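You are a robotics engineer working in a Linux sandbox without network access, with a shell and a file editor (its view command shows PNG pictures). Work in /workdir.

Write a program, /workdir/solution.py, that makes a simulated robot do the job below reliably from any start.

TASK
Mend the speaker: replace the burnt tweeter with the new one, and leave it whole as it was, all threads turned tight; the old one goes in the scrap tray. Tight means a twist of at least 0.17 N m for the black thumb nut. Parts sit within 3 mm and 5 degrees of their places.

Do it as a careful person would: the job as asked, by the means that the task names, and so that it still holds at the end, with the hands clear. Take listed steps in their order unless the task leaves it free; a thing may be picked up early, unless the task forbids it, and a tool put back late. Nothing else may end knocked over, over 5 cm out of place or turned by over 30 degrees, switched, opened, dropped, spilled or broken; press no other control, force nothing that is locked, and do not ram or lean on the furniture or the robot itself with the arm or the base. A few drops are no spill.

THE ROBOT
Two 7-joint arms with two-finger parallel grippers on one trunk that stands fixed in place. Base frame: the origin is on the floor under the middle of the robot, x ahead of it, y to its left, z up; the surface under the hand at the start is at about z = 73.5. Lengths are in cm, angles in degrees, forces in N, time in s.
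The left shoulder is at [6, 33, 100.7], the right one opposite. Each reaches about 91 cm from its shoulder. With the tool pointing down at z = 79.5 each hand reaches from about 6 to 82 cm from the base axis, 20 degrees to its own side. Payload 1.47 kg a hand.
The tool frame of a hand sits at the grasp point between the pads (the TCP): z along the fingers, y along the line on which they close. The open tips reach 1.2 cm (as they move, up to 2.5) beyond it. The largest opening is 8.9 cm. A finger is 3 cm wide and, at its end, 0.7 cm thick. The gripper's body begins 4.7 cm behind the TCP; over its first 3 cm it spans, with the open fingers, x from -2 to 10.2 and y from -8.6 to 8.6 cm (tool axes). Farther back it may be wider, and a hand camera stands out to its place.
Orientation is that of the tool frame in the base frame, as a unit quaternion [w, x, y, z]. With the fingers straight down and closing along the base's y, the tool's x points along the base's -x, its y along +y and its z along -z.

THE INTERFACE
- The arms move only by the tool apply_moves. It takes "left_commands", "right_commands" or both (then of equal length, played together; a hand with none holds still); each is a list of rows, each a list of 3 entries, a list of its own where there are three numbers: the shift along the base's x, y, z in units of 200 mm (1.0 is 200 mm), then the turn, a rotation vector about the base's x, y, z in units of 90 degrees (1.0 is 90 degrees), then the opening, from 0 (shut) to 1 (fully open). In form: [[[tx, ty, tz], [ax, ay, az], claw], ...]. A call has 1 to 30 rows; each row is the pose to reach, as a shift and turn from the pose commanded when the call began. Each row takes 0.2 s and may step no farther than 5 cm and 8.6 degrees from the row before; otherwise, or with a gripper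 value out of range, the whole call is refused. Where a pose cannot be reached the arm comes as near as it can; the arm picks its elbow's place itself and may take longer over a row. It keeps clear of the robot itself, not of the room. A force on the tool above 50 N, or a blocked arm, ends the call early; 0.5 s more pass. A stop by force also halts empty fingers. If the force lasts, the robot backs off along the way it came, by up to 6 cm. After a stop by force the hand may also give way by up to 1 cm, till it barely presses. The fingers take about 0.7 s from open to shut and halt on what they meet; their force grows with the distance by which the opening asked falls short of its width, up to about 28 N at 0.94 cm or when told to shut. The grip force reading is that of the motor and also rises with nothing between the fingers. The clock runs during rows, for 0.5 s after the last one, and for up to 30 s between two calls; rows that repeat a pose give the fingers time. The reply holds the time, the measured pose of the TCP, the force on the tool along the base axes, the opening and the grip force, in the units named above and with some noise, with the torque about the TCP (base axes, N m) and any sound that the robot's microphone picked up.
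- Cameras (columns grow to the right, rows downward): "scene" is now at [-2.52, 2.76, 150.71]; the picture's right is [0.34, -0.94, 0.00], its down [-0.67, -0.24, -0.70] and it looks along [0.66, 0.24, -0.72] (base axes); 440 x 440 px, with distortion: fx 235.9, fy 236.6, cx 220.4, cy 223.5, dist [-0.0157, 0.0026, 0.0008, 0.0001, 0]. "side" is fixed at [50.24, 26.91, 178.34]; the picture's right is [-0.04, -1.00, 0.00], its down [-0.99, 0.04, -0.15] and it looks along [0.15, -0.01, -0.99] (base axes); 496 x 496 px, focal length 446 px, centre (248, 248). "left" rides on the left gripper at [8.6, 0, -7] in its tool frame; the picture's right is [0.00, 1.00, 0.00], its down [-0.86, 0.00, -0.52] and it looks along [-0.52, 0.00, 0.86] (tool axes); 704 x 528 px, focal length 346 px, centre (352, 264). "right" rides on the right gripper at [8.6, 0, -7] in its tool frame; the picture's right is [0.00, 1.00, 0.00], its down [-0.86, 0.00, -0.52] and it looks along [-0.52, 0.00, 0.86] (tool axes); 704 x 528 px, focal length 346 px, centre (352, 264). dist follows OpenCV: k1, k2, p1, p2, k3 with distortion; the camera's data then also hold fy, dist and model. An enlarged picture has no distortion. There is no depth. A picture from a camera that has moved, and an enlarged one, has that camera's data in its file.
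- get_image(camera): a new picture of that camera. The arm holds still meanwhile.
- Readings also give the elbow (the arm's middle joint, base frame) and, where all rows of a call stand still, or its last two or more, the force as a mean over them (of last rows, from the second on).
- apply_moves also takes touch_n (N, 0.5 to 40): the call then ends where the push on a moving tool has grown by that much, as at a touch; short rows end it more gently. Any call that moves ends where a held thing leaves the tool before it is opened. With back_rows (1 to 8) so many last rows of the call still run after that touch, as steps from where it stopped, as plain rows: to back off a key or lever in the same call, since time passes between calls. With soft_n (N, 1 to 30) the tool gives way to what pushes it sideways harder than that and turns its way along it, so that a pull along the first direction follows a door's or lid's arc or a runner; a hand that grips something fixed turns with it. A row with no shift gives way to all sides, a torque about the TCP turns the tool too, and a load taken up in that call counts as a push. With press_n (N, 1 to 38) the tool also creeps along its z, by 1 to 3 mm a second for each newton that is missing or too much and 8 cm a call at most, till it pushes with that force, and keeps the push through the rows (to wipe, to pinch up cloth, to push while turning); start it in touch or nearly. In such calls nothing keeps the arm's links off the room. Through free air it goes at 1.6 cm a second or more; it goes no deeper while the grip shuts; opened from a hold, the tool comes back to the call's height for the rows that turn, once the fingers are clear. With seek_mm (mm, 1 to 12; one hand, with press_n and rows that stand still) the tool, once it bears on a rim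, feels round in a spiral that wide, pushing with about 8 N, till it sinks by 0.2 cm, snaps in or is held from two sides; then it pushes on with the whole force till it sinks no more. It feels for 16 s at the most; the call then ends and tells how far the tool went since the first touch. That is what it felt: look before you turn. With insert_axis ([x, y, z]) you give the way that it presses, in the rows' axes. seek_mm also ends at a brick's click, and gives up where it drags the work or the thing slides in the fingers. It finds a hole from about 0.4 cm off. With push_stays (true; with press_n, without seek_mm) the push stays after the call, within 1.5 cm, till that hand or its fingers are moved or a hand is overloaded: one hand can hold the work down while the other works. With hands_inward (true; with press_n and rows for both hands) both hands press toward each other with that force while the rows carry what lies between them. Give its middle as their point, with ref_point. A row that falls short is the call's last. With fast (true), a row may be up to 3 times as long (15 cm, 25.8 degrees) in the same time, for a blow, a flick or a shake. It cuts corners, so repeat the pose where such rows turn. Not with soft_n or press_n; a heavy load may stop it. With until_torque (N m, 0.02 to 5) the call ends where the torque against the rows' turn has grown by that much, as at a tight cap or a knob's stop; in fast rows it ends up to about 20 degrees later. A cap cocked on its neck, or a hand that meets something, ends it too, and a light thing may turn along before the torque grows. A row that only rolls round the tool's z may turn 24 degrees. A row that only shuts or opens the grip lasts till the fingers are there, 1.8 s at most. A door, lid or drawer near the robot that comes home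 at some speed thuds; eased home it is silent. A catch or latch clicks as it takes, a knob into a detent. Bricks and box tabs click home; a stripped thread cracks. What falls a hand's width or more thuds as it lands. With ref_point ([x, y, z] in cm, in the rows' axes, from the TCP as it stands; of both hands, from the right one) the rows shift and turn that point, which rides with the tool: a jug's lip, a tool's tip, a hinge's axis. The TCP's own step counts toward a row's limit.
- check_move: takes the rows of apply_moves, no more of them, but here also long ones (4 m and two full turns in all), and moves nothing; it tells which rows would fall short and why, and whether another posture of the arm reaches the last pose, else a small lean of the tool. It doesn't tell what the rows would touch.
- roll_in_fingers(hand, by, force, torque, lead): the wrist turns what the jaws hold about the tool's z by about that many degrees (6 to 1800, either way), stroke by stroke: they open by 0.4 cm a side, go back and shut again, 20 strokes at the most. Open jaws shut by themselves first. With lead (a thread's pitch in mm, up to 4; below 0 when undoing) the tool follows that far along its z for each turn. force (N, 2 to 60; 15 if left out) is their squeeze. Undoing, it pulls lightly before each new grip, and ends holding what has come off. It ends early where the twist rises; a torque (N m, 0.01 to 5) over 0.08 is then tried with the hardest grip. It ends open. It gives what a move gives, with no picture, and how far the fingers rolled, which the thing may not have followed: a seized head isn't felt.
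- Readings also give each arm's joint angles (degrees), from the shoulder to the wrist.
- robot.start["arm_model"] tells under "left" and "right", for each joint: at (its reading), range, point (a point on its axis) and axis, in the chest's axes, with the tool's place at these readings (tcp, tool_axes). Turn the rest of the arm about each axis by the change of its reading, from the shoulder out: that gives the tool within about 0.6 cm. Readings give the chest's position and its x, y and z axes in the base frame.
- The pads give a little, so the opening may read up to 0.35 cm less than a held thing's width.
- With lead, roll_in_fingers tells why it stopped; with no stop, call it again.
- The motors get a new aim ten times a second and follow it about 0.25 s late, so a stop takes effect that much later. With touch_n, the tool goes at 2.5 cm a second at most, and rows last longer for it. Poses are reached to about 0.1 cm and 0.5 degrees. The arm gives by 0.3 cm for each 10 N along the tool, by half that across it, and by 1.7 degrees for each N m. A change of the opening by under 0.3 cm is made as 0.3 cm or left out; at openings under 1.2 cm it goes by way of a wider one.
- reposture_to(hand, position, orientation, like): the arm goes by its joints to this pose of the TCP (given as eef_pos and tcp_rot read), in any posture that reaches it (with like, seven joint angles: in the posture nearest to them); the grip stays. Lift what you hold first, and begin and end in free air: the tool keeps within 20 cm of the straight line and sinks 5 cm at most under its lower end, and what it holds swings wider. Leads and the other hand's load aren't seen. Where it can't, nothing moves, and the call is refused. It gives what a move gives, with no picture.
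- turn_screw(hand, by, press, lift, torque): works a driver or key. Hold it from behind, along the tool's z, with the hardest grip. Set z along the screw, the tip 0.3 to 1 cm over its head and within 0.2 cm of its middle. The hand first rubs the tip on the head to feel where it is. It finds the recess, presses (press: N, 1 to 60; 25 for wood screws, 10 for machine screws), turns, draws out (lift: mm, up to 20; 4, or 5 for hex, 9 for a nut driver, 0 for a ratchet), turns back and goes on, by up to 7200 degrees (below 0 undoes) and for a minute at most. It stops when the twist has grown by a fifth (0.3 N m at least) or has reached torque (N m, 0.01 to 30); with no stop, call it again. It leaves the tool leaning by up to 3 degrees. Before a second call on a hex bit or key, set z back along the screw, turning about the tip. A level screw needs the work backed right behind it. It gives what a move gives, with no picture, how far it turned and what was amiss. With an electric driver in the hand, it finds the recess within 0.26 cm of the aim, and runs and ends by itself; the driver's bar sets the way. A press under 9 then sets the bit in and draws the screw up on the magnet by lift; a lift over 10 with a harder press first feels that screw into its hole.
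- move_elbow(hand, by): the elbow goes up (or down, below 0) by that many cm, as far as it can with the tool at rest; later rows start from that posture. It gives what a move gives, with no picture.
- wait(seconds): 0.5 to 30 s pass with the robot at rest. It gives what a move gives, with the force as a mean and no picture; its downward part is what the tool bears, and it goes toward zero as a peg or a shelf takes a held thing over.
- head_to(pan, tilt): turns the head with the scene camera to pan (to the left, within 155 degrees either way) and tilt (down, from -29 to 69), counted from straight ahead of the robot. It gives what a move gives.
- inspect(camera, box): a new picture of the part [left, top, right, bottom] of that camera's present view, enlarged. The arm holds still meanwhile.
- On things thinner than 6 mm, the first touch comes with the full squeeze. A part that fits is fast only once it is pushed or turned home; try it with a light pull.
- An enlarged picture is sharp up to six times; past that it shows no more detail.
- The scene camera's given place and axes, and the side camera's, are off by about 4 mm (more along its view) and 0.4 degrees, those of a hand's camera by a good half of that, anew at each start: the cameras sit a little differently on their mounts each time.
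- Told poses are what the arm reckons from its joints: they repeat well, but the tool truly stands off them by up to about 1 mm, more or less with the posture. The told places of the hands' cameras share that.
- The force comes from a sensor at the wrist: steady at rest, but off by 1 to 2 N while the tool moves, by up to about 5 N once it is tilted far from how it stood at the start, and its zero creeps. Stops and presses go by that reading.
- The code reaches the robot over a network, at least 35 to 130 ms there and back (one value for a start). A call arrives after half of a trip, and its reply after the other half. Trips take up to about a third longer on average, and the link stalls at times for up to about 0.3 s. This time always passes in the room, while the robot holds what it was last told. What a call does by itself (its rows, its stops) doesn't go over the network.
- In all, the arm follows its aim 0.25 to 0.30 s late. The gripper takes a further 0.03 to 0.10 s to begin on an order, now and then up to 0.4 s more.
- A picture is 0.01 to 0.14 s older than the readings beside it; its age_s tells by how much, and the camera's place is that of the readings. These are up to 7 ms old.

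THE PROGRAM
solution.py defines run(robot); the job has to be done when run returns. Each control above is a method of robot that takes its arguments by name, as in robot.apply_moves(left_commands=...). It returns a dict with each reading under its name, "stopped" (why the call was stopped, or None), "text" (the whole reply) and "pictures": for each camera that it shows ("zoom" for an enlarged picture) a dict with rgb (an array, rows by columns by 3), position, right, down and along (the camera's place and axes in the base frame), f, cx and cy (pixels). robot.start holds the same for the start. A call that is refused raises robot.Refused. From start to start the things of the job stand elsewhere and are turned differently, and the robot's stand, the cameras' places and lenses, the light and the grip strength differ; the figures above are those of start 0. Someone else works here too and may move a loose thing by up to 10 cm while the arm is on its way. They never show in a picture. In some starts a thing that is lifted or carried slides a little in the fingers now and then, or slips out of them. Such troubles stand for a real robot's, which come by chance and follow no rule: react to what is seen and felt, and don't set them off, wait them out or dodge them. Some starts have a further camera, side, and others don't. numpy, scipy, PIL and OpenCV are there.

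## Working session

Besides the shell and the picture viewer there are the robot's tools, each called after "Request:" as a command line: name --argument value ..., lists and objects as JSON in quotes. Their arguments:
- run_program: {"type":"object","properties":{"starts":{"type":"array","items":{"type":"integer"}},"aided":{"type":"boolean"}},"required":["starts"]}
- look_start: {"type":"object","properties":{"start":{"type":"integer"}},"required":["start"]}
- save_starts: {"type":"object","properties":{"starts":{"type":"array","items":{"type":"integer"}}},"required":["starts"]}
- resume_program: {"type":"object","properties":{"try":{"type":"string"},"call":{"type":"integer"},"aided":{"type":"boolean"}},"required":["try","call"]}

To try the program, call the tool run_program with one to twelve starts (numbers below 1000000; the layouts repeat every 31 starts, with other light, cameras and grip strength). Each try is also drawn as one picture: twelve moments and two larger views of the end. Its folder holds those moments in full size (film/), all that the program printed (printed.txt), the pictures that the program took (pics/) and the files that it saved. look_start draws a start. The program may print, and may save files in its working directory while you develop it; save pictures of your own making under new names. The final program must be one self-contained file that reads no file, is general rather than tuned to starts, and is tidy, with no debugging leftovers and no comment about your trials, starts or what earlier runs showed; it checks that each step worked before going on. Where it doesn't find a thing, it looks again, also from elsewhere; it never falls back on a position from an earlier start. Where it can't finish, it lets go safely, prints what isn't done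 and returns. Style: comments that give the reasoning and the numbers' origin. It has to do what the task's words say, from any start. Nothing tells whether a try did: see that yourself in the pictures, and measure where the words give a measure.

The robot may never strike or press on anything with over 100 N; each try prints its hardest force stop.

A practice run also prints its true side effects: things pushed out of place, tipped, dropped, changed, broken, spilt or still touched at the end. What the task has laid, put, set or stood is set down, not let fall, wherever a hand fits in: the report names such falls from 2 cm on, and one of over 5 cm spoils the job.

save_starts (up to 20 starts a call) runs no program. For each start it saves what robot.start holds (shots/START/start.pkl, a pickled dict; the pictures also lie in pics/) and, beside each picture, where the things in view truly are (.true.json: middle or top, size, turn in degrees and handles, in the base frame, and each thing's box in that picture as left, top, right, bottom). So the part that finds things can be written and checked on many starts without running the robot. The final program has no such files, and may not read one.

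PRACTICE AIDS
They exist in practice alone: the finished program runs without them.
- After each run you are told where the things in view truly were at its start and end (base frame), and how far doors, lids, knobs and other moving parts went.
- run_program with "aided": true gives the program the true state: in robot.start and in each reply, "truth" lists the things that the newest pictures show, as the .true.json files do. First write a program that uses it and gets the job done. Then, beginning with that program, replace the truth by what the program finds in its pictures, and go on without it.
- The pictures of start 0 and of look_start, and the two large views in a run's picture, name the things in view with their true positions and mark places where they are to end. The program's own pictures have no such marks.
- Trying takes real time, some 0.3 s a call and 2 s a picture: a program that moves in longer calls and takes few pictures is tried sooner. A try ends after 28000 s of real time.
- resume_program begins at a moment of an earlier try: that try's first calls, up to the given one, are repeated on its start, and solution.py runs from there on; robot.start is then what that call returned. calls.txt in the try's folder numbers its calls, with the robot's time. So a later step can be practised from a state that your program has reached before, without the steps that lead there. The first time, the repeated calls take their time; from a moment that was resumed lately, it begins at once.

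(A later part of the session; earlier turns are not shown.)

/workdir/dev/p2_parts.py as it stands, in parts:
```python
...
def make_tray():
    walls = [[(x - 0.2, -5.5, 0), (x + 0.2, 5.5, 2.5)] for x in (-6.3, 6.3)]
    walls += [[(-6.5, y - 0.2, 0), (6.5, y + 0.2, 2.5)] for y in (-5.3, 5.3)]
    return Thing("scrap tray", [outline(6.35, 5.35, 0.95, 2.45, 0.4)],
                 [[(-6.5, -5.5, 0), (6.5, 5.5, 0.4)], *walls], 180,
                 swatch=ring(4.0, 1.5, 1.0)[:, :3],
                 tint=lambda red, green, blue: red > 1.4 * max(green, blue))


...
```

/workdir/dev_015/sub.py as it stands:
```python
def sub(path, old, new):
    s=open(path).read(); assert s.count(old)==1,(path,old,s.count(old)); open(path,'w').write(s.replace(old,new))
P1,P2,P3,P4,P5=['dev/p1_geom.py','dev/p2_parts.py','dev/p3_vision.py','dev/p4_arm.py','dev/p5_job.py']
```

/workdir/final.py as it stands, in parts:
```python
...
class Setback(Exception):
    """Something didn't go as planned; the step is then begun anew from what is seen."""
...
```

```bash
cd /workdir && head -c 26000 dev/p5_job.py
```

```text
# ----------------------------------------------------------------------------------------------
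# The work bench: finding, picking up and setting down
# ----------------------------------------------------------------------------------------------

PAD_MIDDLE = 2.05  # the middle of the pads' hold lies so far beyond the TCP
TILTS = (-20, 60)  # within these, the gripper's body and the wrist stay higher than the finger tips
CLEAR_Z = SPEAKER_Z + 4.3  # 1.5 cm over the nuts, which are the highest things in reach
# Points over which a hand camera looks for things, and how high above the table.
LOOKOUTS = [("left", 66, 20, 52), ("left", 64, 52, 42), ("left", 64, -2, 40),
            ("right", 68, -18, 44), ("left", 72, 32, 32), ("right", 64, -28, 36)]


class Bench:
    def __init__(self, robot):
        self.left, self.right = Arm(robot, "left"), Arm(robot, "right")
        self.table, self.speaker, self.tray = Table(), make_speaker(), make_tray()
        self.plate = make_plate()
        self.nuts = [make_nut(name, self.speaker) for name in ("near nut", "far nut")]
        self.burnt = make_tweeter("burnt tweeter", self.speaker,
                                  lambda red, green, blue: red > 0.95 * blue)
        self.new = make_tweeter("new tweeter", self.speaker,
                                lambda red, green, blue: blue > 1.7 * red)
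        self.parts = [self.plate, *self.nuts, self.burnt, self.new]
        self.threaded = set(self.nuts)

    def lying(self, *but):
        """The things whose place is known and that are in no hand."""
        but += (self.left.load, self.right.load)
        return [thing for thing in (self.speaker, self.tray, *self.parts)
                if thing.at is not None and not thing.astray and thing not in but]

    def is_on_speaker(self, thing):
        return thing in self.parts and self.speaker.covers(thing.place)

    def rest_height(self, thing, point):
        """The height of the thing's origin when it stands upright at that point."""
        if thing not in self.parts:
            return TABLE_Z - thing.low[2]
        studs = apply(self.speaker.at, [(-STUD_X, 0, 0), (STUD_X, 0, 0)])
        if thing in self.nuts and min(gap(point, stud) for stud in studs) < 1:
            # On a stud a nut stays as high as it was left, and one that fell there stays on top.
            return thing.place[2] if thing in self.threaded else SPEAKER_Z + NUT_START
        if thing in self.nuts and self.plate in self.lying() and self.plate.covers(point):
            return self.plate.place[2] + self.plate.high[2]
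        if thing in (self.burnt, self.new) and gap(point, self.speaker.place) < 0.6:
            return SPEAKER_Z
        if self.speaker.covers(point):
            return SPEAKER_Z - thing.low[2]
        return (TRAY_Z if self.tray.covers(point) else TABLE_Z) - thing.low[2]

    def is_twin(self, thing, at):
        """Whether what looks like the thing in that pose is the other one of its shape."""
        return any(thing in pair and other in pair and gap(other.place, at[:3, 3]) < 1.5
                   for pair in (self.nuts, (self.burnt, self.new)) for other in self.lying(thing))

    def may_stand(self, thing, at):
        """Whether the thing is upright in that pose, and something level bears it."""
        return (lean_of(at) < 1 and abs(self.rest_height(thing, at[:3, 3]) - at[2, 3]) < 0.1
                and not self.is_twin(thing, at))

    def candidates(self, view, thing, near, radius):
        """Fits of the upright thing within radius of near, at each height that it may have."""
        yaws = np.arange(0, max(thing.period, 1), 4)
        if thing.period and radius < 3:
            yaws = yaw_of(thing.at) + np.arange(-8, 9, 2)
        elif thing is self.speaker and thing.at is not None:
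            # Where its ends are out of view, it also fits turned end for end about the woofer.
            yaws = yaw_of(thing.at) + np.arange(-80, 81, 4)
        turns = [upright(STILL, yaw) for yaw in yaws]
        ground = level_grid(np.subtract(near[:2], radius), np.add(near[:2], radius + 0.01),
                            radius / 6, 0).reshape(-1, 3)
        ground = [*ground, *(other.place for other in self.lying()
                             if gap(other.place, near) < 1.5 * radius)]
        fits = []
        for z in {round(self.rest_height(thing, point), 2) for point in ground}:
            # The search is as coarse as about a fortieth of the thing's size.
            fits += [settle(view, thing, guess, thing.size / 40)
                     for guess in search(view, thing, turns, z, near, radius)]
            if thing.at is not None and abs(thing.place[2] - z) < 0.1:
                fits.append(settle(view, thing, upright((*thing.place[:2], z), yaw_of(thing.at)), 0))
        return [(at, share) for at, share, _ in sorted(fits, key=lambda found: -found[2])
                if share > 0.3 and self.may_stand(thing, at) and has_its_colour(view, thing, at)]

    def see(self, view, thing, near, radius):
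        """Looks for the upright thing within radius of near, and notes its pose if it is there."""
        enlarged = []
        for at, share in self.candidates(view, thing, near, radius):
            if thing in self.nuts:
                # Small and black as it is, only an enlarged view tells a nut from other things.
                if len(enlarged) == 4 or any(gap(at[:3, 3], other) < 0.3 for other in enlarged):
                    continue
                enlarged.append(at[:3, 3])
                close = view.arm.look_closely(view, thing, thing.corners(at))
                at, share, _ = settle(close, thing, at, 0.15)
            if share > thing.sure:
                self.note(thing, at)
                return True
        return False

    def note(self, thing, at):
        if thing.at is not None and thing.period == 180:
            # Of its two like ends, take each to be the one that was there before.
            at = at @ upright(STILL, 180 * (at[:3, 0] @ thing.at[:3, 0] < 0))
        if thing is self.speaker and thing.at is not None:
            for part in self.lying(thing):
                if self.is_on_speaker(part):
                    part.at = at @ inverse(thing.at) @ part.at
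        thing.at, thing.astray = at, False

    def see_again(self, view, thing):
        """Looks where the thing was, then as far round it as someone may have moved it."""
        return any(self.see(view, thing, thing.place, radius) for radius in (1.5, 13))

    def look_out(self, side, x, y, height):
        arm = self.left if side == "left" else self.right
        self.make_way_for(arm)
        arm.unfold(arm.vantage((x, y, TABLE_Z), height))
        return arm.look()

    def measure(self, part, first, point):
        """Looks from all round at a part that fell near a point of the ground.

        Notes how it lies, or returns False if it isn't there.
        """
        arm, views = self.left, [first]
        region = box_corners(point - part.size * np.array([1.3, 1.3, 0]), point + 1.3 * part.size)
        for twist in (-90, -30, 30, 90):
            above = (*point[:2], max(point[2] + 9, CLEAR_Z + 2.5))
            hand = arm.within_reach(hand_pose(above, arm.bearing(point) + twist))
            if not self.speaker.hides(point[None] + (0, 0, 1), apply(hand, CAMERA)).any():
                self.travel(arm, hand)
                views.append(arm.look_closely(arm.look(), part, region))
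        # It may hang in the tweeter's hole, or lie on the plate, a stud or the tray's rim.
        floors = point[2] + np.arange(-1.6, 2.5, 0.8)
        for at, share in any_way(views, part, floors, point, 1.5, 1)[:1]:
            if len(views) > 2 and share > 0.55:
                if not part.period:  # its own y is made level, for the fingers to close along
                    at = upright(at[:3, 3], heading(at[:3, 2])) @ pose(turn=(0, lean_of(at), 0))
                standing = upright((*at[:2, 3], self.rest_height(part, at[:3, 3])), yaw_of(at))
                stands = lean_of(at) < 5 and abs(standing[2, 3] - at[2, 3]) < 0.25
                self.note(part, standing if stands else at)
                return True
        return False

    def find_fallen(self, part):
        """Searches patch by patch for a part that may lie any way, the nearest patches first."""
        floors = [TABLE_Z + 0.2, TABLE_Z + 2.2, SPEAKER_Z, SPEAKER_Z + 1.6]
        for aside in sorted(itertools.product((0, 12, -12), repeat=2), key=np.linalg.norm):
            middle, tried = part.place[:2] + aside, []
            view = self.look_out("left", *middle, 32)
            self.see_again(view, self.speaker)
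            patch = ring(7 + part.size, TABLE_Z + 4, 2, middle)[:, :3]
            close = self.left.look_closely(view, part, patch)
            for at, share in any_way([close], part, floors, middle, 8, 4):
                point = np.array([*at[:2, 3], SPEAKER_Z if self.speaker.covers(at[:3, 3]) else TABLE_Z])
                if (share > 0.58 and -2.5 < part.corners(at)[:, 2].min() - point[2] < 3.5
                        and not self.is_twin(part, at) and len(tried) < 3
                        and all(gap(point, other) > part.size for other in tried)):
                    if self.measure(part, close, point):
                        return True
                    tried.append(point)
        return False

    def hunt(self, thing):
        """Looks for a thing that isn't where it was, first round there, then all over the table."""
        if thing.astray and self.find_fallen(thing):
            return
        lookouts = list(LOOKOUTS)
        if thing.at is not None:
            x, y, _ = thing.place
            side = "left" if y > -10 else "right"
            lookouts = [(side, x, y + aside, 32) for aside in (0, 10, -10)] + lookouts
        for side, x, y, height in lookouts:
            view = self.look_out(side, x, y, height)
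            if thing is not self.speaker:
                self.see_again(view, self.speaker)
            if self.see(view, thing, (x, y), 0.8 * height):
                return
        if thing.at is not None and thing in self.parts and thing not in self.threaded:
            thing.astray = True  # it may have toppled
        raise Setback(f"the {thing.name} is nowhere to be seen")

    def make_way_for(self, arm):
        """Draws the other arm back to its own side."""
        other = self.right if arm is self.left else self.left
        if gap(other.aim[:3, 3], other.folded[:3, 3]) > 3:
            other.unfold(other.folded)

    def travel(self, arm, target):
        """Goes up, across and down, so that the hand and its load pass over everything."""
        self.make_way_for(arm)
        if arm.aim[2, 3] > SPEAKER_Z + 20:  # from a lookout, or from being folded
            above = hand_pose((*target[:2, 3], SPEAKER_Z + 16), arm.bearing(target[:3, 3]))
            arm.unfold(arm.within_reach(above))
        for end in (arm.aim, target):
            lack = CLEAR_Z - arm.lowest(end)
            if lack > 0.3 and gap(arm.aim[:3, 3], target[:3, 3]) > 1:
                arm.move(arm.within_reach(shifted(end, (0, 0, lack))), 3.0)
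        arm.move(target, 3.0 if arm.load else 4.5)

    def crowding(self, hand, part):
        """Grows as the opened hand comes within 2 cm of other things; 100 or more if it touches."""
        points = apply(hand, hand_points(part.claw * FULL_OPENING))
        gaps = [thing.distance(points).min() for thing in self.lying(part)]
        gaps = np.array([*gaps, points[:, 2].min() - TABLE_Z])
        return (np.maximum(2 - gaps, 0) ** 2).sum() + 100 * (gaps < 0.1).sum()

    def grips(self, part):
        """The hand's poses that close across the part, each with what speaks against it."""
        middle = apply(part.at, (0, 0, part.grip - PAD_MIDDLE))
        for turn, tilt in itertools.product(range(0, 360, part.period or 15), range(-20, 41, 10)):
            across = part.at[:3, :3] @ upright(STILL, turn)[:3, 1]
            slope = np.degrees(np.arcsin(np.clip(across[2], -1, 1)))
            if abs(slope) > 35:
                continue
            hand = upright(middle, heading(across) - 90) @ pose(turn=(slope, 0, 0))
            hand = hand @ hand_pose(STILL, 0, tilt)
            # Best is a hold in which the part is upright when the hand is, so that it needs no other.
            upright_at = tilt_for(inverse(hand) @ part.at)
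            cost = abs(upright_at) / 4 + 2 * (abs(upright_at) > 8) + abs(slope) / 10
            cost += abs(upright_at - np.clip(upright_at, *TILTS)) / 2
            for aside, deeper in itertools.product((0, -0.7, 0.7), (0, -0.4, 0.4)):
                # Off the pads' middle the hold is weaker, but the finger tips may have more room.
                yield (cost + 8 * (bool(aside) + bool(deeper)),
                       hand @ pose((aside, 0, deeper - PAD_MIDDLE)))

    def choose_grip(self, part, former=None):
        """The arm and the hand's pose with the most room, and with no more tilt than reach asks."""
        options = []
        for (cost, hand), arm in itertools.product(self.grips(part), (self.left, self.right)):
            twist = abs(arm.twist(hand))
            if twist <= 100 and arm.reaches(shifted(hand, (0, 0, 2))):
                if former is not None:  # a look is the more exact, the less the hand moves after it
                    cost += np.linalg.norm(turn_of(hand @ inverse(former))) / 30
                options.append((cost + twist / 100 + 6 * (arm is self.right), arm, hand))
        least, best = 100 + min((option[0] for option in options), default=0), None
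        for cost, arm, hand in sorted(options, key=lambda option: option[0]):
            if cost < least and (cost := cost + self.crowding(hand, part)) < least:
                least, best = cost, (arm, hand)
        if best is None:
            raise Setback(f"no hand gets at the {part.name}")
        return best

    def approach(self, part):
        """Brings open fingers over the part, looking twice on the way, as it may be moved."""
        for _ in range(5):
            if part.astray:
                self.hunt(part)
            arm, grip = self.choose_grip(part)
            arm.set_claw(part.claw)
            if not self.may_stand(part, part.at):
                # As it lies oddly it was just measured, and will be again if the grip fails.
                part.astray = True
                self.travel(arm, arm.within_reach(grip @ pose((0, 0, -6))))
                return arm, grip
            for back in (10, 3.5):
                self.travel(arm, arm.within_reach(grip @ pose((0, 0, -back))))
                view, before = arm.look(), part.place
                things = [self.speaker, part] if self.is_on_speaker(part) else [part]
                missing = next((thing for thing in things if not self.see_again(view, thing)), None)
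                if missing:
                    self.hunt(missing)
                if missing or gap(before, part.place) > 1.5:
                    break
                chosen, grip = self.choose_grip(part, grip)
                if chosen is not arm:
                    break
            else:
                return arm, grip
        raise Setback(f"the {part.name} doesn't stay where it is seen")

    def close_on(self, arm, part, grip):
        arm.move(arm.within_reach(grip @ pose((0, 0, -3))))
        if not arm.follow(grip, 0.5, touch_n=6):
            raise Setback(f"the fingers met something on the way to the {part.name}")
        arm.set_claw(0.0)
        if not -0.45 < arm["width"] - part.width < 0.25:
            arm.set_claw(part.claw)
            raise Setback(f"the fingers didn't close on the {part.name}")

    def pick_up(self, part):
        """Returns the arm that then holds the part, lifted clear of what it stood on or in."""
        for arm in (self.left, self.right):
            if arm.load is part:
                return arm
        arm, grip = self.approach(part)
        self.close_on(arm, part, grip)
        arm.take(part)
        # It leaves a hole or the studs along its own axis, even where it has jammed there askew.
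        way = part.at[:3, 2] if lean_of(part.at) < 40 else np.array([0, 0, 1])
        if not arm.follow(shifted(arm.aim, 2.6 * way), 0.5, touch_n=12):
            arm.follow(grip, 0.5)
            arm.release()
            part.astray = True
            raise Setback(f"the {part.name} doesn't come free")
        return arm

    def fetch(self, part):
        """Gets the part into the left hand, so held that it is upright when the hand is.

        One that lies askew, or that only a tilted hand or the right one reaches, is first stood
        nearer. From upside down that takes two turns.
        """
        for _ in range(5):
            arm = self.pick_up(part)
            if arm is self.left and abs(tilt_for(arm.held)) < 8:
                return arm
            self.set_aside(arm)
        raise Setback(f"the {part.name} can't be brought upright into the left hand")

    def check_hold(self, arm):
        """Measures how the part sits in the fingers.

        Returns a view of what lies round it, and whether the part could be made out.
        """
        part, view = arm.load, arm.look()
        expected = arm.pose @ arm.held
        close = arm.look_closely(view, part, part.corners(expected)) if part in self.nuts else view
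        # Between two flat pads a part can slide, and tip about the line on which they close.
        best, most = None, 0
        for tip, sink in itertools.product((0, 12, -12, 25, -25), (0, 0.4, 0.8, 1.2)):
            start = shifted(expected @ pose(turn=(0, tip, 0)), (0, 0, -sink))
            point = start[:3, 3]
            found = search(close, part, [shifted(start, -point)], point[2], point, 1.5, 1)
            for guess in [start, *found]:
                at, share, met = fit([close], part, guess, SLIDE + LIFT + TURN + TIP, 0.2)
                if share > part.sure and met > most:
                    best, most, plain = at, met, share > part.sure + 0.13
            if best is not None and plain:
                break
        if best is not None:
            if np.radians(lean_of(inverse(expected) @ best)) * part.size < 0.06:
                # So little at the rim is the picture's noise rather than a tipping.
                level = shifted(expected, best[:3, 3] - expected[:3, 3])
                best = fit([close], part, level, SLIDE + LIFT + TURN)[0]
            part.at, arm.held = best, inverse(arm.pose) @ best
        view.hide(part.corners(part.at))
        return view, best is not None

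    def hand_for(self, arm, point, facing):
        """The hand's pose that has the held part upright at the point."""
        hand = inverse(arm.held)
        return upright(point, facing - yaw_of(hand)) @ hand

    def hand_on(self, arm, ground, tilt=0.0):
        """The hand's pose that sets the held part on a point of the ground.

        The part is as nearly upright as the hand's TILTS allow, but for the tilt asked.
        """
        hand = hand_pose(STILL, arm.bearing(ground), np.clip(tilt_for(arm.held) + tilt, *TILTS))
        return shifted(hand, ground - (*(hand @ arm.held)[:2, 3], arm.lowest(hand)))

    def lower(self, arm, hand, leeway):
        """Lowers the part till it bears, slowly from leeway over the pose on.

        Returns how high it stays.
        """
        arm.move(shifted(hand, (0, 0, max(leeway, arm.aim[2, 3] - hand[2, 3]))), 2.0)
        if (arm.follow(shifted(hand, (0, 0, leeway)), 0.5, touch_n=6)
                and arm.follow(shifted(hand, (0, 0, -leeway)), 0.15, touch_n=4)):
            raise Setback(f"nothing bears the {arm.load.name}")
        return arm.pose[2, 3] - hand[2, 3]

    def set_down(self, arm, hand, measured):
        """Lowers the part, lets go and draws back. False, with it held, if it bears too early."""
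        part, lean = arm.load, lean_of(hand @ arm.held)
        leeway = 0.6 if measured and lean < 3 else 2.0
        if self.lower(arm, hand, leeway + 0.2) > leeway:
            return False
        arm.release()
        part.at, part.astray = upright((hand @ arm.held)[:3, 3], yaw_of(part.at)), lean > 3
        arm.rise(7 if self.tray.covers(part.place) else 5)
        return True

    def free_spot(self, arm):
        """The nearest bare place for the arm's load that the left hand gets at."""
        part = arm.load
        size = np.hypot(*part.high[:2]) if part.period else part.high[0]
        room = self.table.room() - size
        for thing in self.lying(part):
            room = np.minimum(room, thing.level_distance(self.table.grid) - size)
        points, room = self.table.grid[room > 1], room[room > 1]
        from_left = np.linalg.norm(points[:, :2] - self.left.shoulder[:2], axis=1)
        cost = (np.linalg.norm(points[:, :2] - part.place[:2], axis=1)
                + 8 * np.maximum(4.5 - room, 0) + 6 * np.maximum(from_left - 66, 0))
        for point in points[np.argsort(cost)]:
            hand = self.hand_on(arm, point)
            if (arm.reaches(shifted(hand, (0, 0, 11)))
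                    and self.crowding(shifted(hand, (0, 0, 0.3)), part) < 3.5):
                return point
        raise Setback(f"there is no bare place for the {part.name}")

    def set_aside(self, arm):
        """Stands the held part on the table, after seeing that nothing was moved to that place."""
        part = arm.load
        for _ in range(4):
            point = self.free_spot(arm)
            self.travel(arm, shifted(self.hand_on(arm, point), (0, 0, 9)))
            view, measured = self.check_hold(arm)
            for thing in self.lying():
                if thing.level_distance(point) < 10 + part.size and not self.is_on_speaker(thing):
                    self.see_again(view, thing)
            if min(thing.level_distance(point) for thing in self.lying()) > part.size:
                break
        if not self.set_down(arm, self.hand_on(arm, point), measured):
            self.table.avoid(point)
            raise Setback(f"something lies where the {part.name} was to go")
        if part.astray or not self.see(arm.look(), part, point, 2.5):
            part.astray = True
            self.hunt(part)


# ----------------------------------------------------------------------------------------------
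# The job
# ----------------------------------------------------------------------------------------------

STROKE = 240  # degrees a grip, half to either side of the middle of the wrist's range


class Repair(Bench):
    def __init__(self, robot):
        super().__init__(robot)
        self.home = None  # where the speaker stood, if it had to be drawn nearer

    def stud(self, nut, height):
        side = 1 if abs(wrap(yaw_of(self.speaker.at))) < 90 else -1
        side *= 1 if nut is self.nuts[1] else -1
        return apply(self.speaker.at, (side * STUD_X, 0, height))

    def survey(self):
        for lookout in LOOKOUTS[:2]:
            view = self.look_out(*lookout)
            for thing in (self.speaker, self.tray, self.new):
                if thing.at is None and self.speaker.at is not None or thing is self.speaker:
                    self.see(view, thing, lookout[1:3], 42)
            if self.speaker.at is not None:
                self.table.update(view, self.speaker)
        for thing in (self.speaker, self.tray, self.new):
            if thing.at is None:
                self.hunt(thing)

    def study_speaker(self):
        """Calibrates the left camera on the speaker, and sees that the parts are on it."""
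        arm, views, poses = self.left, [], []
        whole = Thing("", [self.speaker.edges, self.plate.edges], self.speaker.boxes, 360)
        arm.set_claw(1.0)
        # Views from one spot alone couldn't tell a turned camera from a turned speaker.
        for twist, along, height in ((0, -11, 13), (-90, -4, 12), (0, 3, 15), (90, 0, 12), (0, 0, 8)):
            point = apply(self.speaker.at, (0, along, height))
            hand = hand_pose(point, arm.bearing(point) + twist)
            self.travel(arm, arm.within_reach(hand))
            view = arm.look()
            if not self.see_again(view, self.speaker):
                self.hunt(self.speaker)
                raise Setback("the speaker isn't where it was")
            views.append(view)
            poses.append(fit([view], whole, self.speaker.at, ANY, 0.4)[0])
        mount, at, misfit_left = calibrate(views, whole, poses)
        if misfit_left > 0.5:
            raise Setback("the views of the speaker don't agree")
        arm.mount, self.speaker.at = mount, at
        self.plate.at, self.burnt.at = at, upright(at[:3, 3])
        for nut in self.nuts:
            nut.at = upright(self.stud(nut, NUT_SEAT))

    def slide_speaker(self, by):
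        """Slides the speaker by its face plate, gripped 2 cm short of the middle for the reach."""
        arm = self.left
        near = (self.stud(self.nuts[0], 0) - self.speaker.place) / STUD_X
        grip = hand_pose(self.speaker.place + 2 * near + (0, 0, self.plate.grip), heading(-near))
        arm.set_claw(self.plate.claw)
        self.travel(arm, arm.within_reach(shifted(grip, (0, 0, 4))))
        before = self.speaker.at
        if not self.see_again(arm.look(), self.speaker):
            self.hunt(self.speaker)
        if gap(before[:3, 3], self.speaker.place) > 0.5:
            raise Setback("the speaker isn't where it was")
        self.close_on(arm, self.plate, self.speaker.at @ inverse(before) @ grip)
        arm.follow(shifted(arm.aim, by), 0.5, touch_n=30)
        arm.set_claw(self.plate.claw)
        arm.rise(5)
        self.note(self.speaker, shifted(self.speaker.at, by))
        if not self.see_again(arm.look(), self.speaker):
            self.hunt(self.speaker)

    def beyond_reach(self):
        """By how much the far stud is too far off for an upright hand."""
        hand = hand_pose(self.stud(self.nuts[1], NUT_START + 5), 0)
        return gap(hand[:3, 3], self.left.within_reach(hand)[:3,
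```

```bash
cd /workdir && tail -c +26001 dev/p5_job.py
```

```text
 3])

    def draw_speaker_near(self):
        """Only an upright hand can turn a nut, so the far one must be within its reach."""
        for _ in range(3):
            lack = self.beyond_reach()
            if lack == 0:
                return
            if self.home is None:
                self.home = self.speaker.at
            inward = self.left.bearing(self.stud(self.nuts[1], 0)) + 180

            def way(turn):
                # 1 cm more, as the arm gives by about half of that under the drag.
                return upright(STILL, inward + turn)[:3, 0] * (lack + 1) / np.cos(np.radians(turn))

            def cost(turn):
                gaps = [self.speaker.level_distance(thing.corners(thing.at) - way(turn)).min()
                        for thing in (self.tray, self.new)]
                return np.linalg.norm(way(turn)) + 10 * max(2 - min(gaps), 0)

            self.slide_speaker(way(min(range(-45, 46, 15), key=cost)))
        raise Setback("the speaker doesn't come near enough")

    def put_speaker_back(self):
        for _ in range(3):
            if self.home is None or gap(self.home[:3, 3], self.speaker.place) < 1:
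                return
            self.slide_speaker(self.home[:3, 3] - self.speaker.place)
        raise Setback("the speaker doesn't slide back")

    def roll(self, by, claw, **options):
        """Sets the claw, then rolls the wrist; shut fingers follow the thread's lead."""
        count = int(np.ceil(abs(by) / 24))
        lead = 0 if claw else PITCH / 360
        turns = [0, *np.linspace(by / count, by, count), by]
        return self.left.play([((0, 0, lead * turn), (0, 0, turn), claw) for turn in turns], **options)

    def lifts_off(self):
        """Lifts the gripped nut off its stud, unless a light pull shows that the thread holds."""
        arm, start = self.left, self.left.aim
        # Arm and pads give by 0.06 cm a newton, so 0.3 cm beyond any push pulls with about 5 N.
        arm.play([((0, 0, 0.3 + 0.07 * max(arm.push, 0)), STILL, 0.0)] * 3)
        if arm.push > -1.5 and arm.follow(shifted(arm.aim, (0, 0, 1.2)), 0.3, touch_n=5):
            return True
        arm.follow(start, 1.0)
        return False

    def unscrew(self, nut):
        arm = self.left
        self.approach(nut)
        if self.beyond_reach():
            raise Setback("the speaker isn't where it was")
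        height = nut.place[2] - SPEAKER_Z
        point = self.stud(nut, height + nut.grip)
        self.close_on(arm, nut, hand_pose(point, arm.bearing(point) - STROKE / 2))
        for _ in range(16):  # the thread takes about six turns
            self.roll(STROKE, 0.0)
            height = min(height + PITCH * STROKE / 360, NUT_START)
            nut.at = upright(self.stud(nut, height))
            if self.lifts_off():
                self.threaded.discard(nut)
                nut.at = upright(apply(arm.pose, (0, 0, nut.grip)))
                return arm.take(nut)
            self.roll(-STROKE, nut.claw)
        raise Setback(f"the {nut.name} doesn't come off")

    def take_off_nut(self, nut):
        if nut in self.threaded:
            self.draw_speaker_near()
            self.unscrew(nut)
        self.set_aside(self.fetch(nut))

    def take_off_plate(self):
        self.set_aside(self.fetch(self.plate))

    def is_scrapped(self):
        place = self.burnt.place
        return self.tray.level_distance(place) < -1.5 and place[2] < TRAY_Z + 2.8

    def scrap_burnt_tweeter(self):
        def into_tray():
            for tilt in range(0, 41, 10):  # a tilted hand reaches farther
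                hand = self.hand_on(arm, np.array([*self.tray.place[:2], TRAY_Z]), tilt)
                if arm.reaches(shifted(hand, (0, 0, 5))):
                    return hand
            raise Setback("the scrap tray is out of reach")

        try:
            arm = self.fetch(self.burnt)
        except Setback:
            if self.is_scrapped() and not self.left.load:
                return self.back_off()  # it fell into the tray, to where no hand gets at it
            raise
        for _ in range(3):
            before = self.tray.place
            self.travel(arm, arm.within_reach(shifted(into_tray(), (0, 0, 10))))
            view, measured = self.check_hold(arm)
            if not self.see_again(view, self.tray):
                self.set_aside(arm)
                self.hunt(self.tray)
                raise Setback("the scrap tray isn't where it was")
            if gap(before, self.tray.place) < 1:
                break
        if not self.set_down(arm, into_tray(), measured):
            raise Setback("the burnt tweeter doesn't get down into the tray")
        view = arm.look()
        self.see_again(view, self.tray)
        if not self.see(view, self.burnt, self.burnt.place, 4):
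            self.burnt.astray = True
            self.hunt(self.burnt)
        if not self.is_scrapped():
            raise Setback("the burnt tweeter isn't in the tray")

    def line_up(self, part, goal, hover):
        """Brings the part over its place on the speaker, both measured in the same view.

        goal() gives that place and the hand's facing. Returns the hand's pose with it home.
        """
        arm = self.left
        for _ in range(4):
            hand = self.hand_for(arm, *goal())
            self.travel(arm, arm.within_reach(shifted(hand, (0, 0, hover))))
            view, measured = self.check_hold(arm)
            if not measured or lean_of(arm.held) < (174 if part in self.nuts else 167):
                self.set_aside(arm)
                raise Setback(f"the {part.name} has shifted in the fingers")
            if not self.see_again(view, self.speaker):
                self.set_aside(arm)
                self.hunt(self.speaker)
                raise Setback("the speaker isn't where it was")
            hand = self.hand_for(arm, *goal())
            # Near its goal the arm's own errors are the same as there, and drop out.
            if gap(hand[:3, 3], arm.aim[:3, 3]) < 0.6:
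                return hand
        raise Setback(f"the {part.name} can't be brought over its place")

    def seat(self, part, goal, hover, above):
        """Puts the held part home, and sees that it is well within the task's 3 mm and 5 degrees."""
        arm, hand = self.left, self.line_up(part, goal, hover)
        if self.lower(arm, hand, above) > 0.4:
            # With under 1 mm of play it may catch on a rim, and then has to be felt home.
            arm.play([(STILL, STILL, 0.0)] * 3, press_n=8, seek_mm=3)
        if arm.pose[2, 3] - hand[2, 3] > 0.4:
            raise Setback(f"the {part.name} doesn't go down into its place")
        arm.release()
        part.at = upright(self.speaker.place, yaw_of(part.at))
        arm.rise(4.5)
        view = arm.look()
        if not (self.see_again(view, self.speaker) and self.see(view, part, part.place, 1.5)):
            part.astray = True
            raise Setback(f"the {part.name} isn't in its place")
        off = inverse(self.speaker.at) @ fit([view], part, part.at, ANY)[0]
        if (gap(off[:3, 3], STILL) > 0.25 or off[2, 3] > 0.4 or lean_of(off) > 4
                or part.period and abs(wrap(yaw_of(off), 180)) > 3):
            part.astray = True
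            raise Setback(f"the {part.name} sits askew")

    def fit_new_tweeter(self):
        self.fetch(self.new)

        def goal():
            return self.speaker.place, heading(self.stud(self.nuts[1], 0) - self.speaker.place)

        self.seat(self.new, goal, 4.8, 2.4)

    def fit_plate(self):
        arm = self.fetch(self.plate)

        def goal():
            along = heading(self.stud(self.nuts[1], 0) - self.speaker.place)
            return self.speaker.place, along + wrap(yaw_of(inverse(arm.held)), 180)

        self.seat(self.plate, goal, 3.8, 2.7)

    def start_nut(self, nut):
        arm = self.fetch(nut)

        def goal():
            point = self.stud(nut, NUT_START)
            return point, arm.bearing(point) + 45

        hand = self.line_up(nut, goal, 1.8)
        if self.lower(arm, hand, 0.7) > 0.45:
            raise Setback(f"the {nut.name} doesn't get down on its stud")
        # The first third of a turn goes round the stud, wherever the nut sits in the fingers.
        for _ in range(3):
            about = upright(self.stud(nut, 0))
            arm.follow(about @ upright((0, 0, -0.04), -50) @ inverse(about) @ arm.aim, 1.0)
        if self.lifts_off():
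            raise Setback(f"the {nut.name} didn't take the thread")
        arm.release()
        self.threaded.add(nut)
        nut.at = upright(self.stud(nut, NUT_START))

    def tighten(self, nut):
        """Turns on in small steps while reading the twist; True if it is tight."""
        arm, twists = self.left, []
        arm.set_claw(nut.claw)
        point = self.stud(nut, NUT_SEAT + nut.grip)
        arm.move(hand_pose(point, arm.bearing(point) + 45))
        idle = arm["ft_torque"][2]
        for _ in range(15):
            self.roll(-6, 0.0)
            twists.append(arm["ft_torque"][2] - idle)
        arm.set_claw(nut.claw)
        # The reading chatters as the pads slip over the knurls, so one high value isn't enough.
        return sorted(twists)[-3] >= TIGHT + 0.02

    def check_down(self, nut):
        """Seen at a slant, a nut that has jammed short of the plate seems to stand off its stud."""
        arm = self.left
        point = self.stud(nut, NUT_SEAT)
        nut.at = upright(point)
        arm.move(arm.within_reach(hand_pose(point + (0, 0, nut.grip + 4), yaw_of(arm.aim))), 2.0)
        view = arm.look()
        if not (self.see_again(view, self.speaker) and self.see(view, nut, point, 1.5)
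                and gap(nut.place, self.stud(nut, 0)) < 0.15):
            raise Setback(f"the {nut.name} isn't down on the face plate")

    def screw_on(self, nut):
        arm = self.left
        self.draw_speaker_near()
        if nut in self.threaded:
            self.approach(nut)
        else:
            self.start_nut(nut)
        arm.set_claw(nut.claw)
        height = nut.place[2] - SPEAKER_Z
        for _ in range(16):
            point = self.stud(nut, height + nut.grip)
            start = hand_pose(point, arm.bearing(point) + STROKE / 2)
            back = arm.twist(start) - arm.twist(arm.aim)
            if gap(arm.aim[:3, 3], point) < 0.5 and back > 24:
                self.roll(back, nut.claw)
            self.travel(arm, start)
            free = self.roll(-STROKE, 0.0, until_torque=0.12)
            height = max(height - PITCH * STROKE / 360, NUT_SEAT)
            nut.at = upright(self.stud(nut, height))
            if not free and self.tighten(nut):
                return self.check_down(nut)
        raise Setback(f"the {nut.name} doesn't get tight")

    def steps(self):
        near, far = self.nuts
        return [("find the speaker, the tray and the new tweeter", self.survey),
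                ("measure the speaker", self.study_speaker),
                ("take off the near nut", lambda: self.take_off_nut(near)),
                ("take off the far nut", lambda: self.take_off_nut(far)),
                ("take off the face plate", self.take_off_plate),
                ("put the burnt tweeter in the scrap tray", self.scrap_burnt_tweeter),
                ("put the new tweeter in", self.fit_new_tweeter),
                ("put the face plate back", self.fit_plate),
                ("screw the far nut tight", lambda: self.screw_on(far)),
                ("screw the near nut tight", lambda: self.screw_on(near)),
                ("slide the speaker back", self.put_speaker_back)]

    def back_off(self):
        """Goes straight up out of whatever the hands are among, with any load that comes along."""
        for arm in (self.left, self.right):
            if not arm.load and arm.claw == 0:
                arm.set_claw(min((arm["width"] + 1.5) / FULL_OPENING, 1.0))
            if arm.pose[2, 3] < CLEAR_Z + 3:
                up = arm.within_reach(shifted(arm.aim, (0, 0, 4)))
                if not arm.follow(up, 0.5, touch_n=10) and arm.load:
                    arm.release()
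                    arm.move(up, 1.0)

    def let_go(self):
        """Sets down what is still held, if need be right where it is, and lifts the hands clear."""
        for arm in (self.left, self.right):
            with contextlib.suppress(Setback, arm.robot.Refused):
                if arm.load:
                    self.set_aside(arm)
            with contextlib.suppress(Setback, arm.robot.Refused):
                if arm.load:
                    arm.follow(shifted(arm.aim, (0, 0, TABLE_Z - arm.aim[2, 3])), 0.4, touch_n=4)
                    arm.release()
            with contextlib.suppress(Setback, arm.robot.Refused):
                self.back_off()
                if arm.aim[2, 3] < SPEAKER_Z + 15:
                    arm.rise(SPEAKER_Z + 18 - arm.aim[2, 3], 3.0)

    def persist(self, step):
        """Tries a step, and after a setback again from what is then seen. True once it is done."""
        for attempt in range(8):
            try:
                if attempt:
                    self.back_off()
                if attempt in (3, 6):  # what fails time and again may come from a bad grip
                    for arm in (self.left, self.right):
                        if arm.load:
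                            self.set_aside(arm)
                step()
                return True
            except (Setback, self.left.robot.Refused) as trouble:
                print(f"Trouble: {trouble}.")
        return False


def run(robot):
    repair = Repair(robot)
    steps = repair.steps()
    while steps and repair.persist(steps[0][1]):
        print(f"Done: {steps.pop(0)[0]}.")
    repair.let_go()
    if steps:
        print("Not done:", "; ".join(what for what, _ in steps))
```

```bash
cd /workdir && cat > dev/e30.py <<'EOF'
exec(open('dev/sub.py').read())
sub(P5, "if len(views) > 2 and share > 0.55:", "if len(views) > 2 and share > 0.61:  # look-alikes get up to 0.55 from all round")
sub(P5, """        if best is None:
            raise Setback(f"no hand gets at the {part.name}")""", """        if best is None:
            part.astray = part not in self.threaded  # it may have been mistaken
            raise Setback(f"no hand gets at the {part.name}")""")
sub(P2, """[[(-6.5, -5.5, 0), (6.5, 5.5, 0.4)], *walls], 180,
""", """[[(-6.5, -5.5, 0), (6.5, 5.5, 0.4)], *walls], 180, sure=0.55,
""")
EOF
python dev/e30.py && ./build.sh dev/x_slip.py && cat dev/t20.py | head -50 && cat dev/tail_log.py
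```

```text
1679 solution.py
exec(open('dev/t1.py').read())
import re,os
from multiprocessing import Pool
def one(run):
    out=[]; fs=[int(f[-8:-4]) for f in sorted(glob.glob(f'runs/{run}/q*.pkl'))]
    lines=open(f'runs/{run}/log.txt').read().split('\n')
    for i,l in enumerate(lines):
        m=re.match(r'(\d+) inspect (\S+)',l)
        if not m: continue
        n=int(m[1]); base=max(k for k in fs if k<n and load(f'{run}/q{k:04d}')['pic']['f']<400) if False else None
        k=n
        while load(f'{run}/q{k:04d}')['pic']['f']>400: k=fs[fs.index(k)-1]
        d0,v0=V(run,k); d,_=V(run,n); b=Bench(Fake(d['last'])); b.speaker.at=upright((0,0,-100)); nut=b.nuts[0]
        class R:
            def get_image(s,**kw): return {'pictures':{'left':d0['pic']}}
            def inspect(s,**kw): return {'pictures':{'zoom':d['pic']}}
        arm=b.left; arm.robot=R(); arm.mount=mnt(run); arm.offsets=[offs(run)]*50
        tr=[np.array(t['centre']) for t in d0['truth'] if t['name']=='black thumb nut' and 'centre' in t]
        if 'check_hold' in m[2].split('<')[1]:
            nut.at=upright(apply(arm.pose,(0,0,2.75))); arm.take(nut); sh=[]
            global fit; f0=fit
            def fit(*a): r=f0(*a); sh.append(round(float(r[1]),2)); return r
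            _,ok=b.check_hold(arm); fit=f0
            c=apply(nut.at,(0,0,.7)); e=min((c-t for t in tr),key=np.linalg.norm) if tr else np.zeros(3)*np.nan
            out.append(('held',n,ok,max(sh),len(sh),round(lean_of(arm.held),1),np.round(e,2)))
        else:
            z=view_of(d,mnt(run),offs(run),1); cen=np.array(z.clear.shape[::-1])/2
            t=[t for t in tr if np.linalg.norm(z.project(t)-cen)*z.pixel_size(t)<0.8]
            if t:
                at=upright(t[0]-(0,0,0.7)); a,s,_=settle(arm.look_closely(v0,nut,at),nut,at,0.15); out.append(('true',n,round(float(s),2),round(gap(a[:3,3],t[0]),2),round(t[0][2],1)))
            else:
                best=0
                for h in (73.5,81,82.4):
                    ray=z.camera[:3,:3]@np.r_[(cen-z.centre)/z.focal,1]; p=z.eye+ray*(h+1-z.eye[2])/ray[2]; c=arm.look_closely(v0,nut,upright((*p[:2],h)))
                    for g in search(c,nut,[np.eye(4)],h,p,0.8,2): best=max(best,settle(c,nut,g,0.15)[1])
                out.append(('false',n,round(float(best),2)))
    return run,out
if __name__=='__main__':
    with Pool(2) as p:
        for run,out in p.imap(one,[r[5:] for r in sorted(glob.glob('runs/'+sys.argv[1]))]):
            print(run,'true',sorted(o[2] for o in out if o[0]=='true')[:7],'maxerr',max([o[3] for o in out if o[0]=='true'],default=0),'false',sorted([o[2] for o in out if o[0]=='false'])[-4:])
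            print('    held',[(o[3],o[4],o[5],float(np.round(np.hypot(*o[6][:2]),2))) for o in out if o[0]=='held'],flush=True)


# ---- development log
np.set_printoptions(precision=2, suppress=True, linewidth=200)
_run = run
_LOG = open('log.txt', 'w')
_print = print
def print(*a):
    _print(*a); _print('##', *a, file=_LOG); _LOG.flush()
def log(*a):
    _print(*a, file=_LOG); _LOG.flush()
class _Rob:
    def __init__(s, r): s.r = r; s.start = r.start; s.Refused = r.Refused; s.n = 0; s.truth = []; s.k = 0; s.last = r.start
    def __getattr__(s, name):
        def f(**kw):
            import inspect as I, pickle
            s.n += 1
            r = getattr(s.r, name)(**kw)
            who = '<'.join(x.function for x in I.stack(0)[1:7] if x.function not in ('play', '<lambda>', 'run', '<module>', 'f', 'persist', '<genexpr>', 'follow'))
            if name in ('get_image', 'inspect'):
                s.truth = r.get('truth', []); s.k += 1
                pic = dict(list(r['pictures'].values())[0]); pic['jpg'] = cv2.imencode('.png', np.asarray(pic.pop('rgb')))[1]
                pickle.dump(dict(pic=pic, truth=s.truth, last={k: v for k, v in s.last.items() if k != 'pictures'}, cam=kw['camera'], tag=who), open(f'q{s.n:04d}.pkl', 'wb'))
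                log(s.n, name, who)
            else:
                s.last = r
                h = kw.get('hand') or ('left' if 'left_commands' in kw else 'right')
                extra = [l[:150] for l in r['text'].split('\n') if not l.startswith(('left_', 'right_', 'chest', 'head', 'clock')) and 'joints allow' not in l and 'so far' not in l]
                w, *xyz = r[h + '_tcp_rot']; m = Rotation.from_quat([*xyz, w]).as_matrix()
                log(s.n, f"t{r['clock']}", who, h[0], r[h + '_eef_pos'], f"f{heading(m[:,0]):.1f} l{np.degrees(np.arccos(min(1,-m[2,2]))):.1f}", 'F', r[h + '_contact_force'], 'T', r[h + '_ft_torque'][2], 'w', r[h + '_width'], 'g', r[h + '_grip_force'], *(['elbow', r[h + '_elbow'], r[h + '_joint angles']] if name == 'reposture_to' or abs(r[h + '_elbow'][1]) > 42 else []), *extra)
            return r
        return f
_see, _fit, _cal, _hold = Bench.see, fit, calibrate, Bench.check_hold
_fits = []
def fit(*a, **k):
    r = _fit(*a, **k); _fits.append(round(r[1], 2)); return r
def see(self, view, thing, near, radius):
    _fits.clear(); r = _see(self, view, thing, near, radius); zoomed = _fits[-1:] if 'nut' in thing.name else ''
    key = {'face plate': 'aluminium face plate', 'speaker': 'aluminium face plate', 'near nut': 'black thumb nut', 'far nut': 'black thumb nut'}.get(thing.name, thing.name)
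    tr = [(t['centre'], t['yaw'], t['tilt']) for t in self.left.robot.truth if t['name'] == key and 'centre' in t]
    log('    see', thing.name, radius, r, *((thing.place, round(yaw_of(thing.at), 1)) if r else ()), sorted(_fits)[::-1][:4], zoomed, 'TRUE', tr)
    return r
def calibrate(*a):
    r = _cal(*a); log('    cal', r[0][:3, 3], turn_of(r[0]), r[1][:3, 3], yaw_of(r[1]), r[2])
    import pickle; pickle.dump(r, open('cal.pkl', 'wb')); return r
def check_hold(self, arm):
    _fits.clear()
    try: return _hold(self, arm)
    finally: log('    held', arm.held[:3, 3], arm.held[:3, 2], _fits)
Bench.see, Bench.check_hold = see, check_hold
_any, _measure = any_way, Bench.measure
def any_way(views, part, *a):
    r = _any(views, part, *a); log('    any_way', len(views), [(np.round(at[:3, 3], 1).tolist(), round(lean_of(at)), round(float(s), 2)) for at, s in r[:4]]); return r
def measure(self, part, *a):
    r = _measure(self, part, *a); key = {'face plate': 'aluminium face plate', 'near nut': 'black thumb nut', 'far nut': 'black thumb nut'}.get(part.name, part.name)
    log('    measure', part.name, r, part.place, round(lean_of(part.at), 1), 'TRUE', [(t['centre'], t['yaw'], t['tilt']) for t in self.left.robot.truth if t['name'] == key and 'centre' in t]); return r
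Bench.measure = measure
def run(robot):
    _run(_Rob(robot))
```

```bash
cd /workdir && ls runs && grep -h "see scrap tray" runs/01[5-9]_*/log.txt | head -20
```

```text
003_start0
004_start1
005_start1
006_start1
007_start1
008_start1
009_start30
010_start30
011_start30
012_start1
012_start30
013_start1
013_start11
013_start19
013_start2
013_start22
013_start3
013_start30
013_start8
014_start8
015_start1
015_start10
015_start11
015_start19
015_start22
015_start3
015_start30
015_start4
015_start5
015_start6
015_start7
015_start9
016_start0
016_start1
016_start10
016_start12
016_start14
016_start15
016_start16
016_start2
016_start20
016_start3
016_start4
016_start6
017_start10
018_start0
018_start1
018_start10
018_start4
019_start12
019_start2
019_start3
019_start4
019_start6
019_start7
    see scrap tray 42 True [65.63 44.93 73.5 ] -0.7 [0.95, 0.94, 0.82, 0.8]  TRUE []
    see scrap tray 1.5 True [66.22 44.67 73.5 ] -0.2 [0.71, 0.32, 0.27, 0.18]  TRUE [([66.0, 44.5, 74.7], -90.0, 0)]
    see scrap tray 1.5 True [65.96 44.42 73.5 ] -0.1 [0.97, 0.92, 0.39, 0.18]  TRUE [([66.0, 44.5, 74.7], -90.0, 0)]
    see scrap tray 1.5 True [65.97 44.44 73.5 ] -0.1 [0.98, 0.98, 0.28, 0.15]  TRUE [([66.0, 44.5, 74.7], -90.0, 0)]
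    see scrap tray 42 True [66.02 49.13 73.5 ] -0.0 [0.96, 0.95, 0.75, 0.68]  TRUE []
    see scrap tray 1.5 True [66.01 49.39 73.5 ] -0.1 [0.85, 0.79, 0.39, 0.32]  TRUE [([66.0, 49.5, 74.7], -90.0, 0)]
    see scrap tray 1.5 True [65.97 49.61 73.5 ] 0.2 [0.95, 0.75, 0.4, 0.31]  TRUE [([66.0, 49.5, 74.7], -90.0, 0)]
    see scrap tray 1.5 True [66.02 49.41 73.5 ] 0.1 [0.92, 0.91, 0.31, 0.23]  TRUE [([66.0, 49.5, 74.7], -90.0, 0)]
    see scrap tray 1.5 True [66.   49.39 73.5 ] -0.1 [0.87, 0.81, 0.23, 0.2]  TRUE [([66.0, 49.5, 74.7], -90.0, 0)]
    see scrap tray 42 True [70.99 43.99 73.5 ] 0.0 [0.95, 0.95, 0.93, 0.83]  TRUE []
    see scrap tray 1.5 True [70.95 44.65 73.5 ] 0.0 [0.96, 0.46, 0.4, 0.2]  TRUE [([71.0, 44.5, 74.7], -90.0, 0)]
    see scrap tray 1.5 True [70.94 44.65 73.5 ] 0.1 [0.7, 0.7, 0.34, 0.15]  TRUE [([71.0, 44.5, 74.7], -90.0, 0)]
    see scrap tray 1.5 True [70.96 44.64 73.5 ] 0.1 [0.98, 0.97, 0.22, 0.19]  TRUE [([71.0, 44.5, 74.7], -90.0, 0)]
    see scrap tray 1.5 True [71.15 44.4  73.5 ] 0.0 [0.9, 0.89, 0.33, 0.19]  TRUE [([71.0, 44.5, 74.7], -90.0, 0)]
    see scrap tray 42 True [65.97 39.16 73.5 ] -0.7 [0.96, 0.96, 0.85, 0.81]  TRUE []
    see scrap tray 1.5 True [65.81 39.31 73.5 ] -0.1 [0.7, 0.55, 0.36, 0.15]  TRUE [([66.0, 39.5, 74.7], -90.0, 0)]
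    see scrap tray 1.5 True [65.89 39.3  73.5 ] -0.4 [0.85, 0.8, 0.64, 0.25]  TRUE [([66.0, 39.5, 74.7], -90.0, 0)]
    see scrap tray 42 True [66.   39.69 73.5 ] -0.3 [0.95, 0.94, 0.78, 0.78]  TRUE []
    see scrap tray 1.5 True [65.97 39.6  73.5 ] 0.5 [0.88, 0.71, 0.24, 0.19]  TRUE [([66.0, 39.5, 74.7], -90.0, 0)]
    see scrap tray 1.5 True [65.97 39.39 73.5 ] 0.1 [0.97, 0.95, 0.16, 0.15]  TRUE [([66.0, 39.5, 74.7], -90.0, 0)]
```

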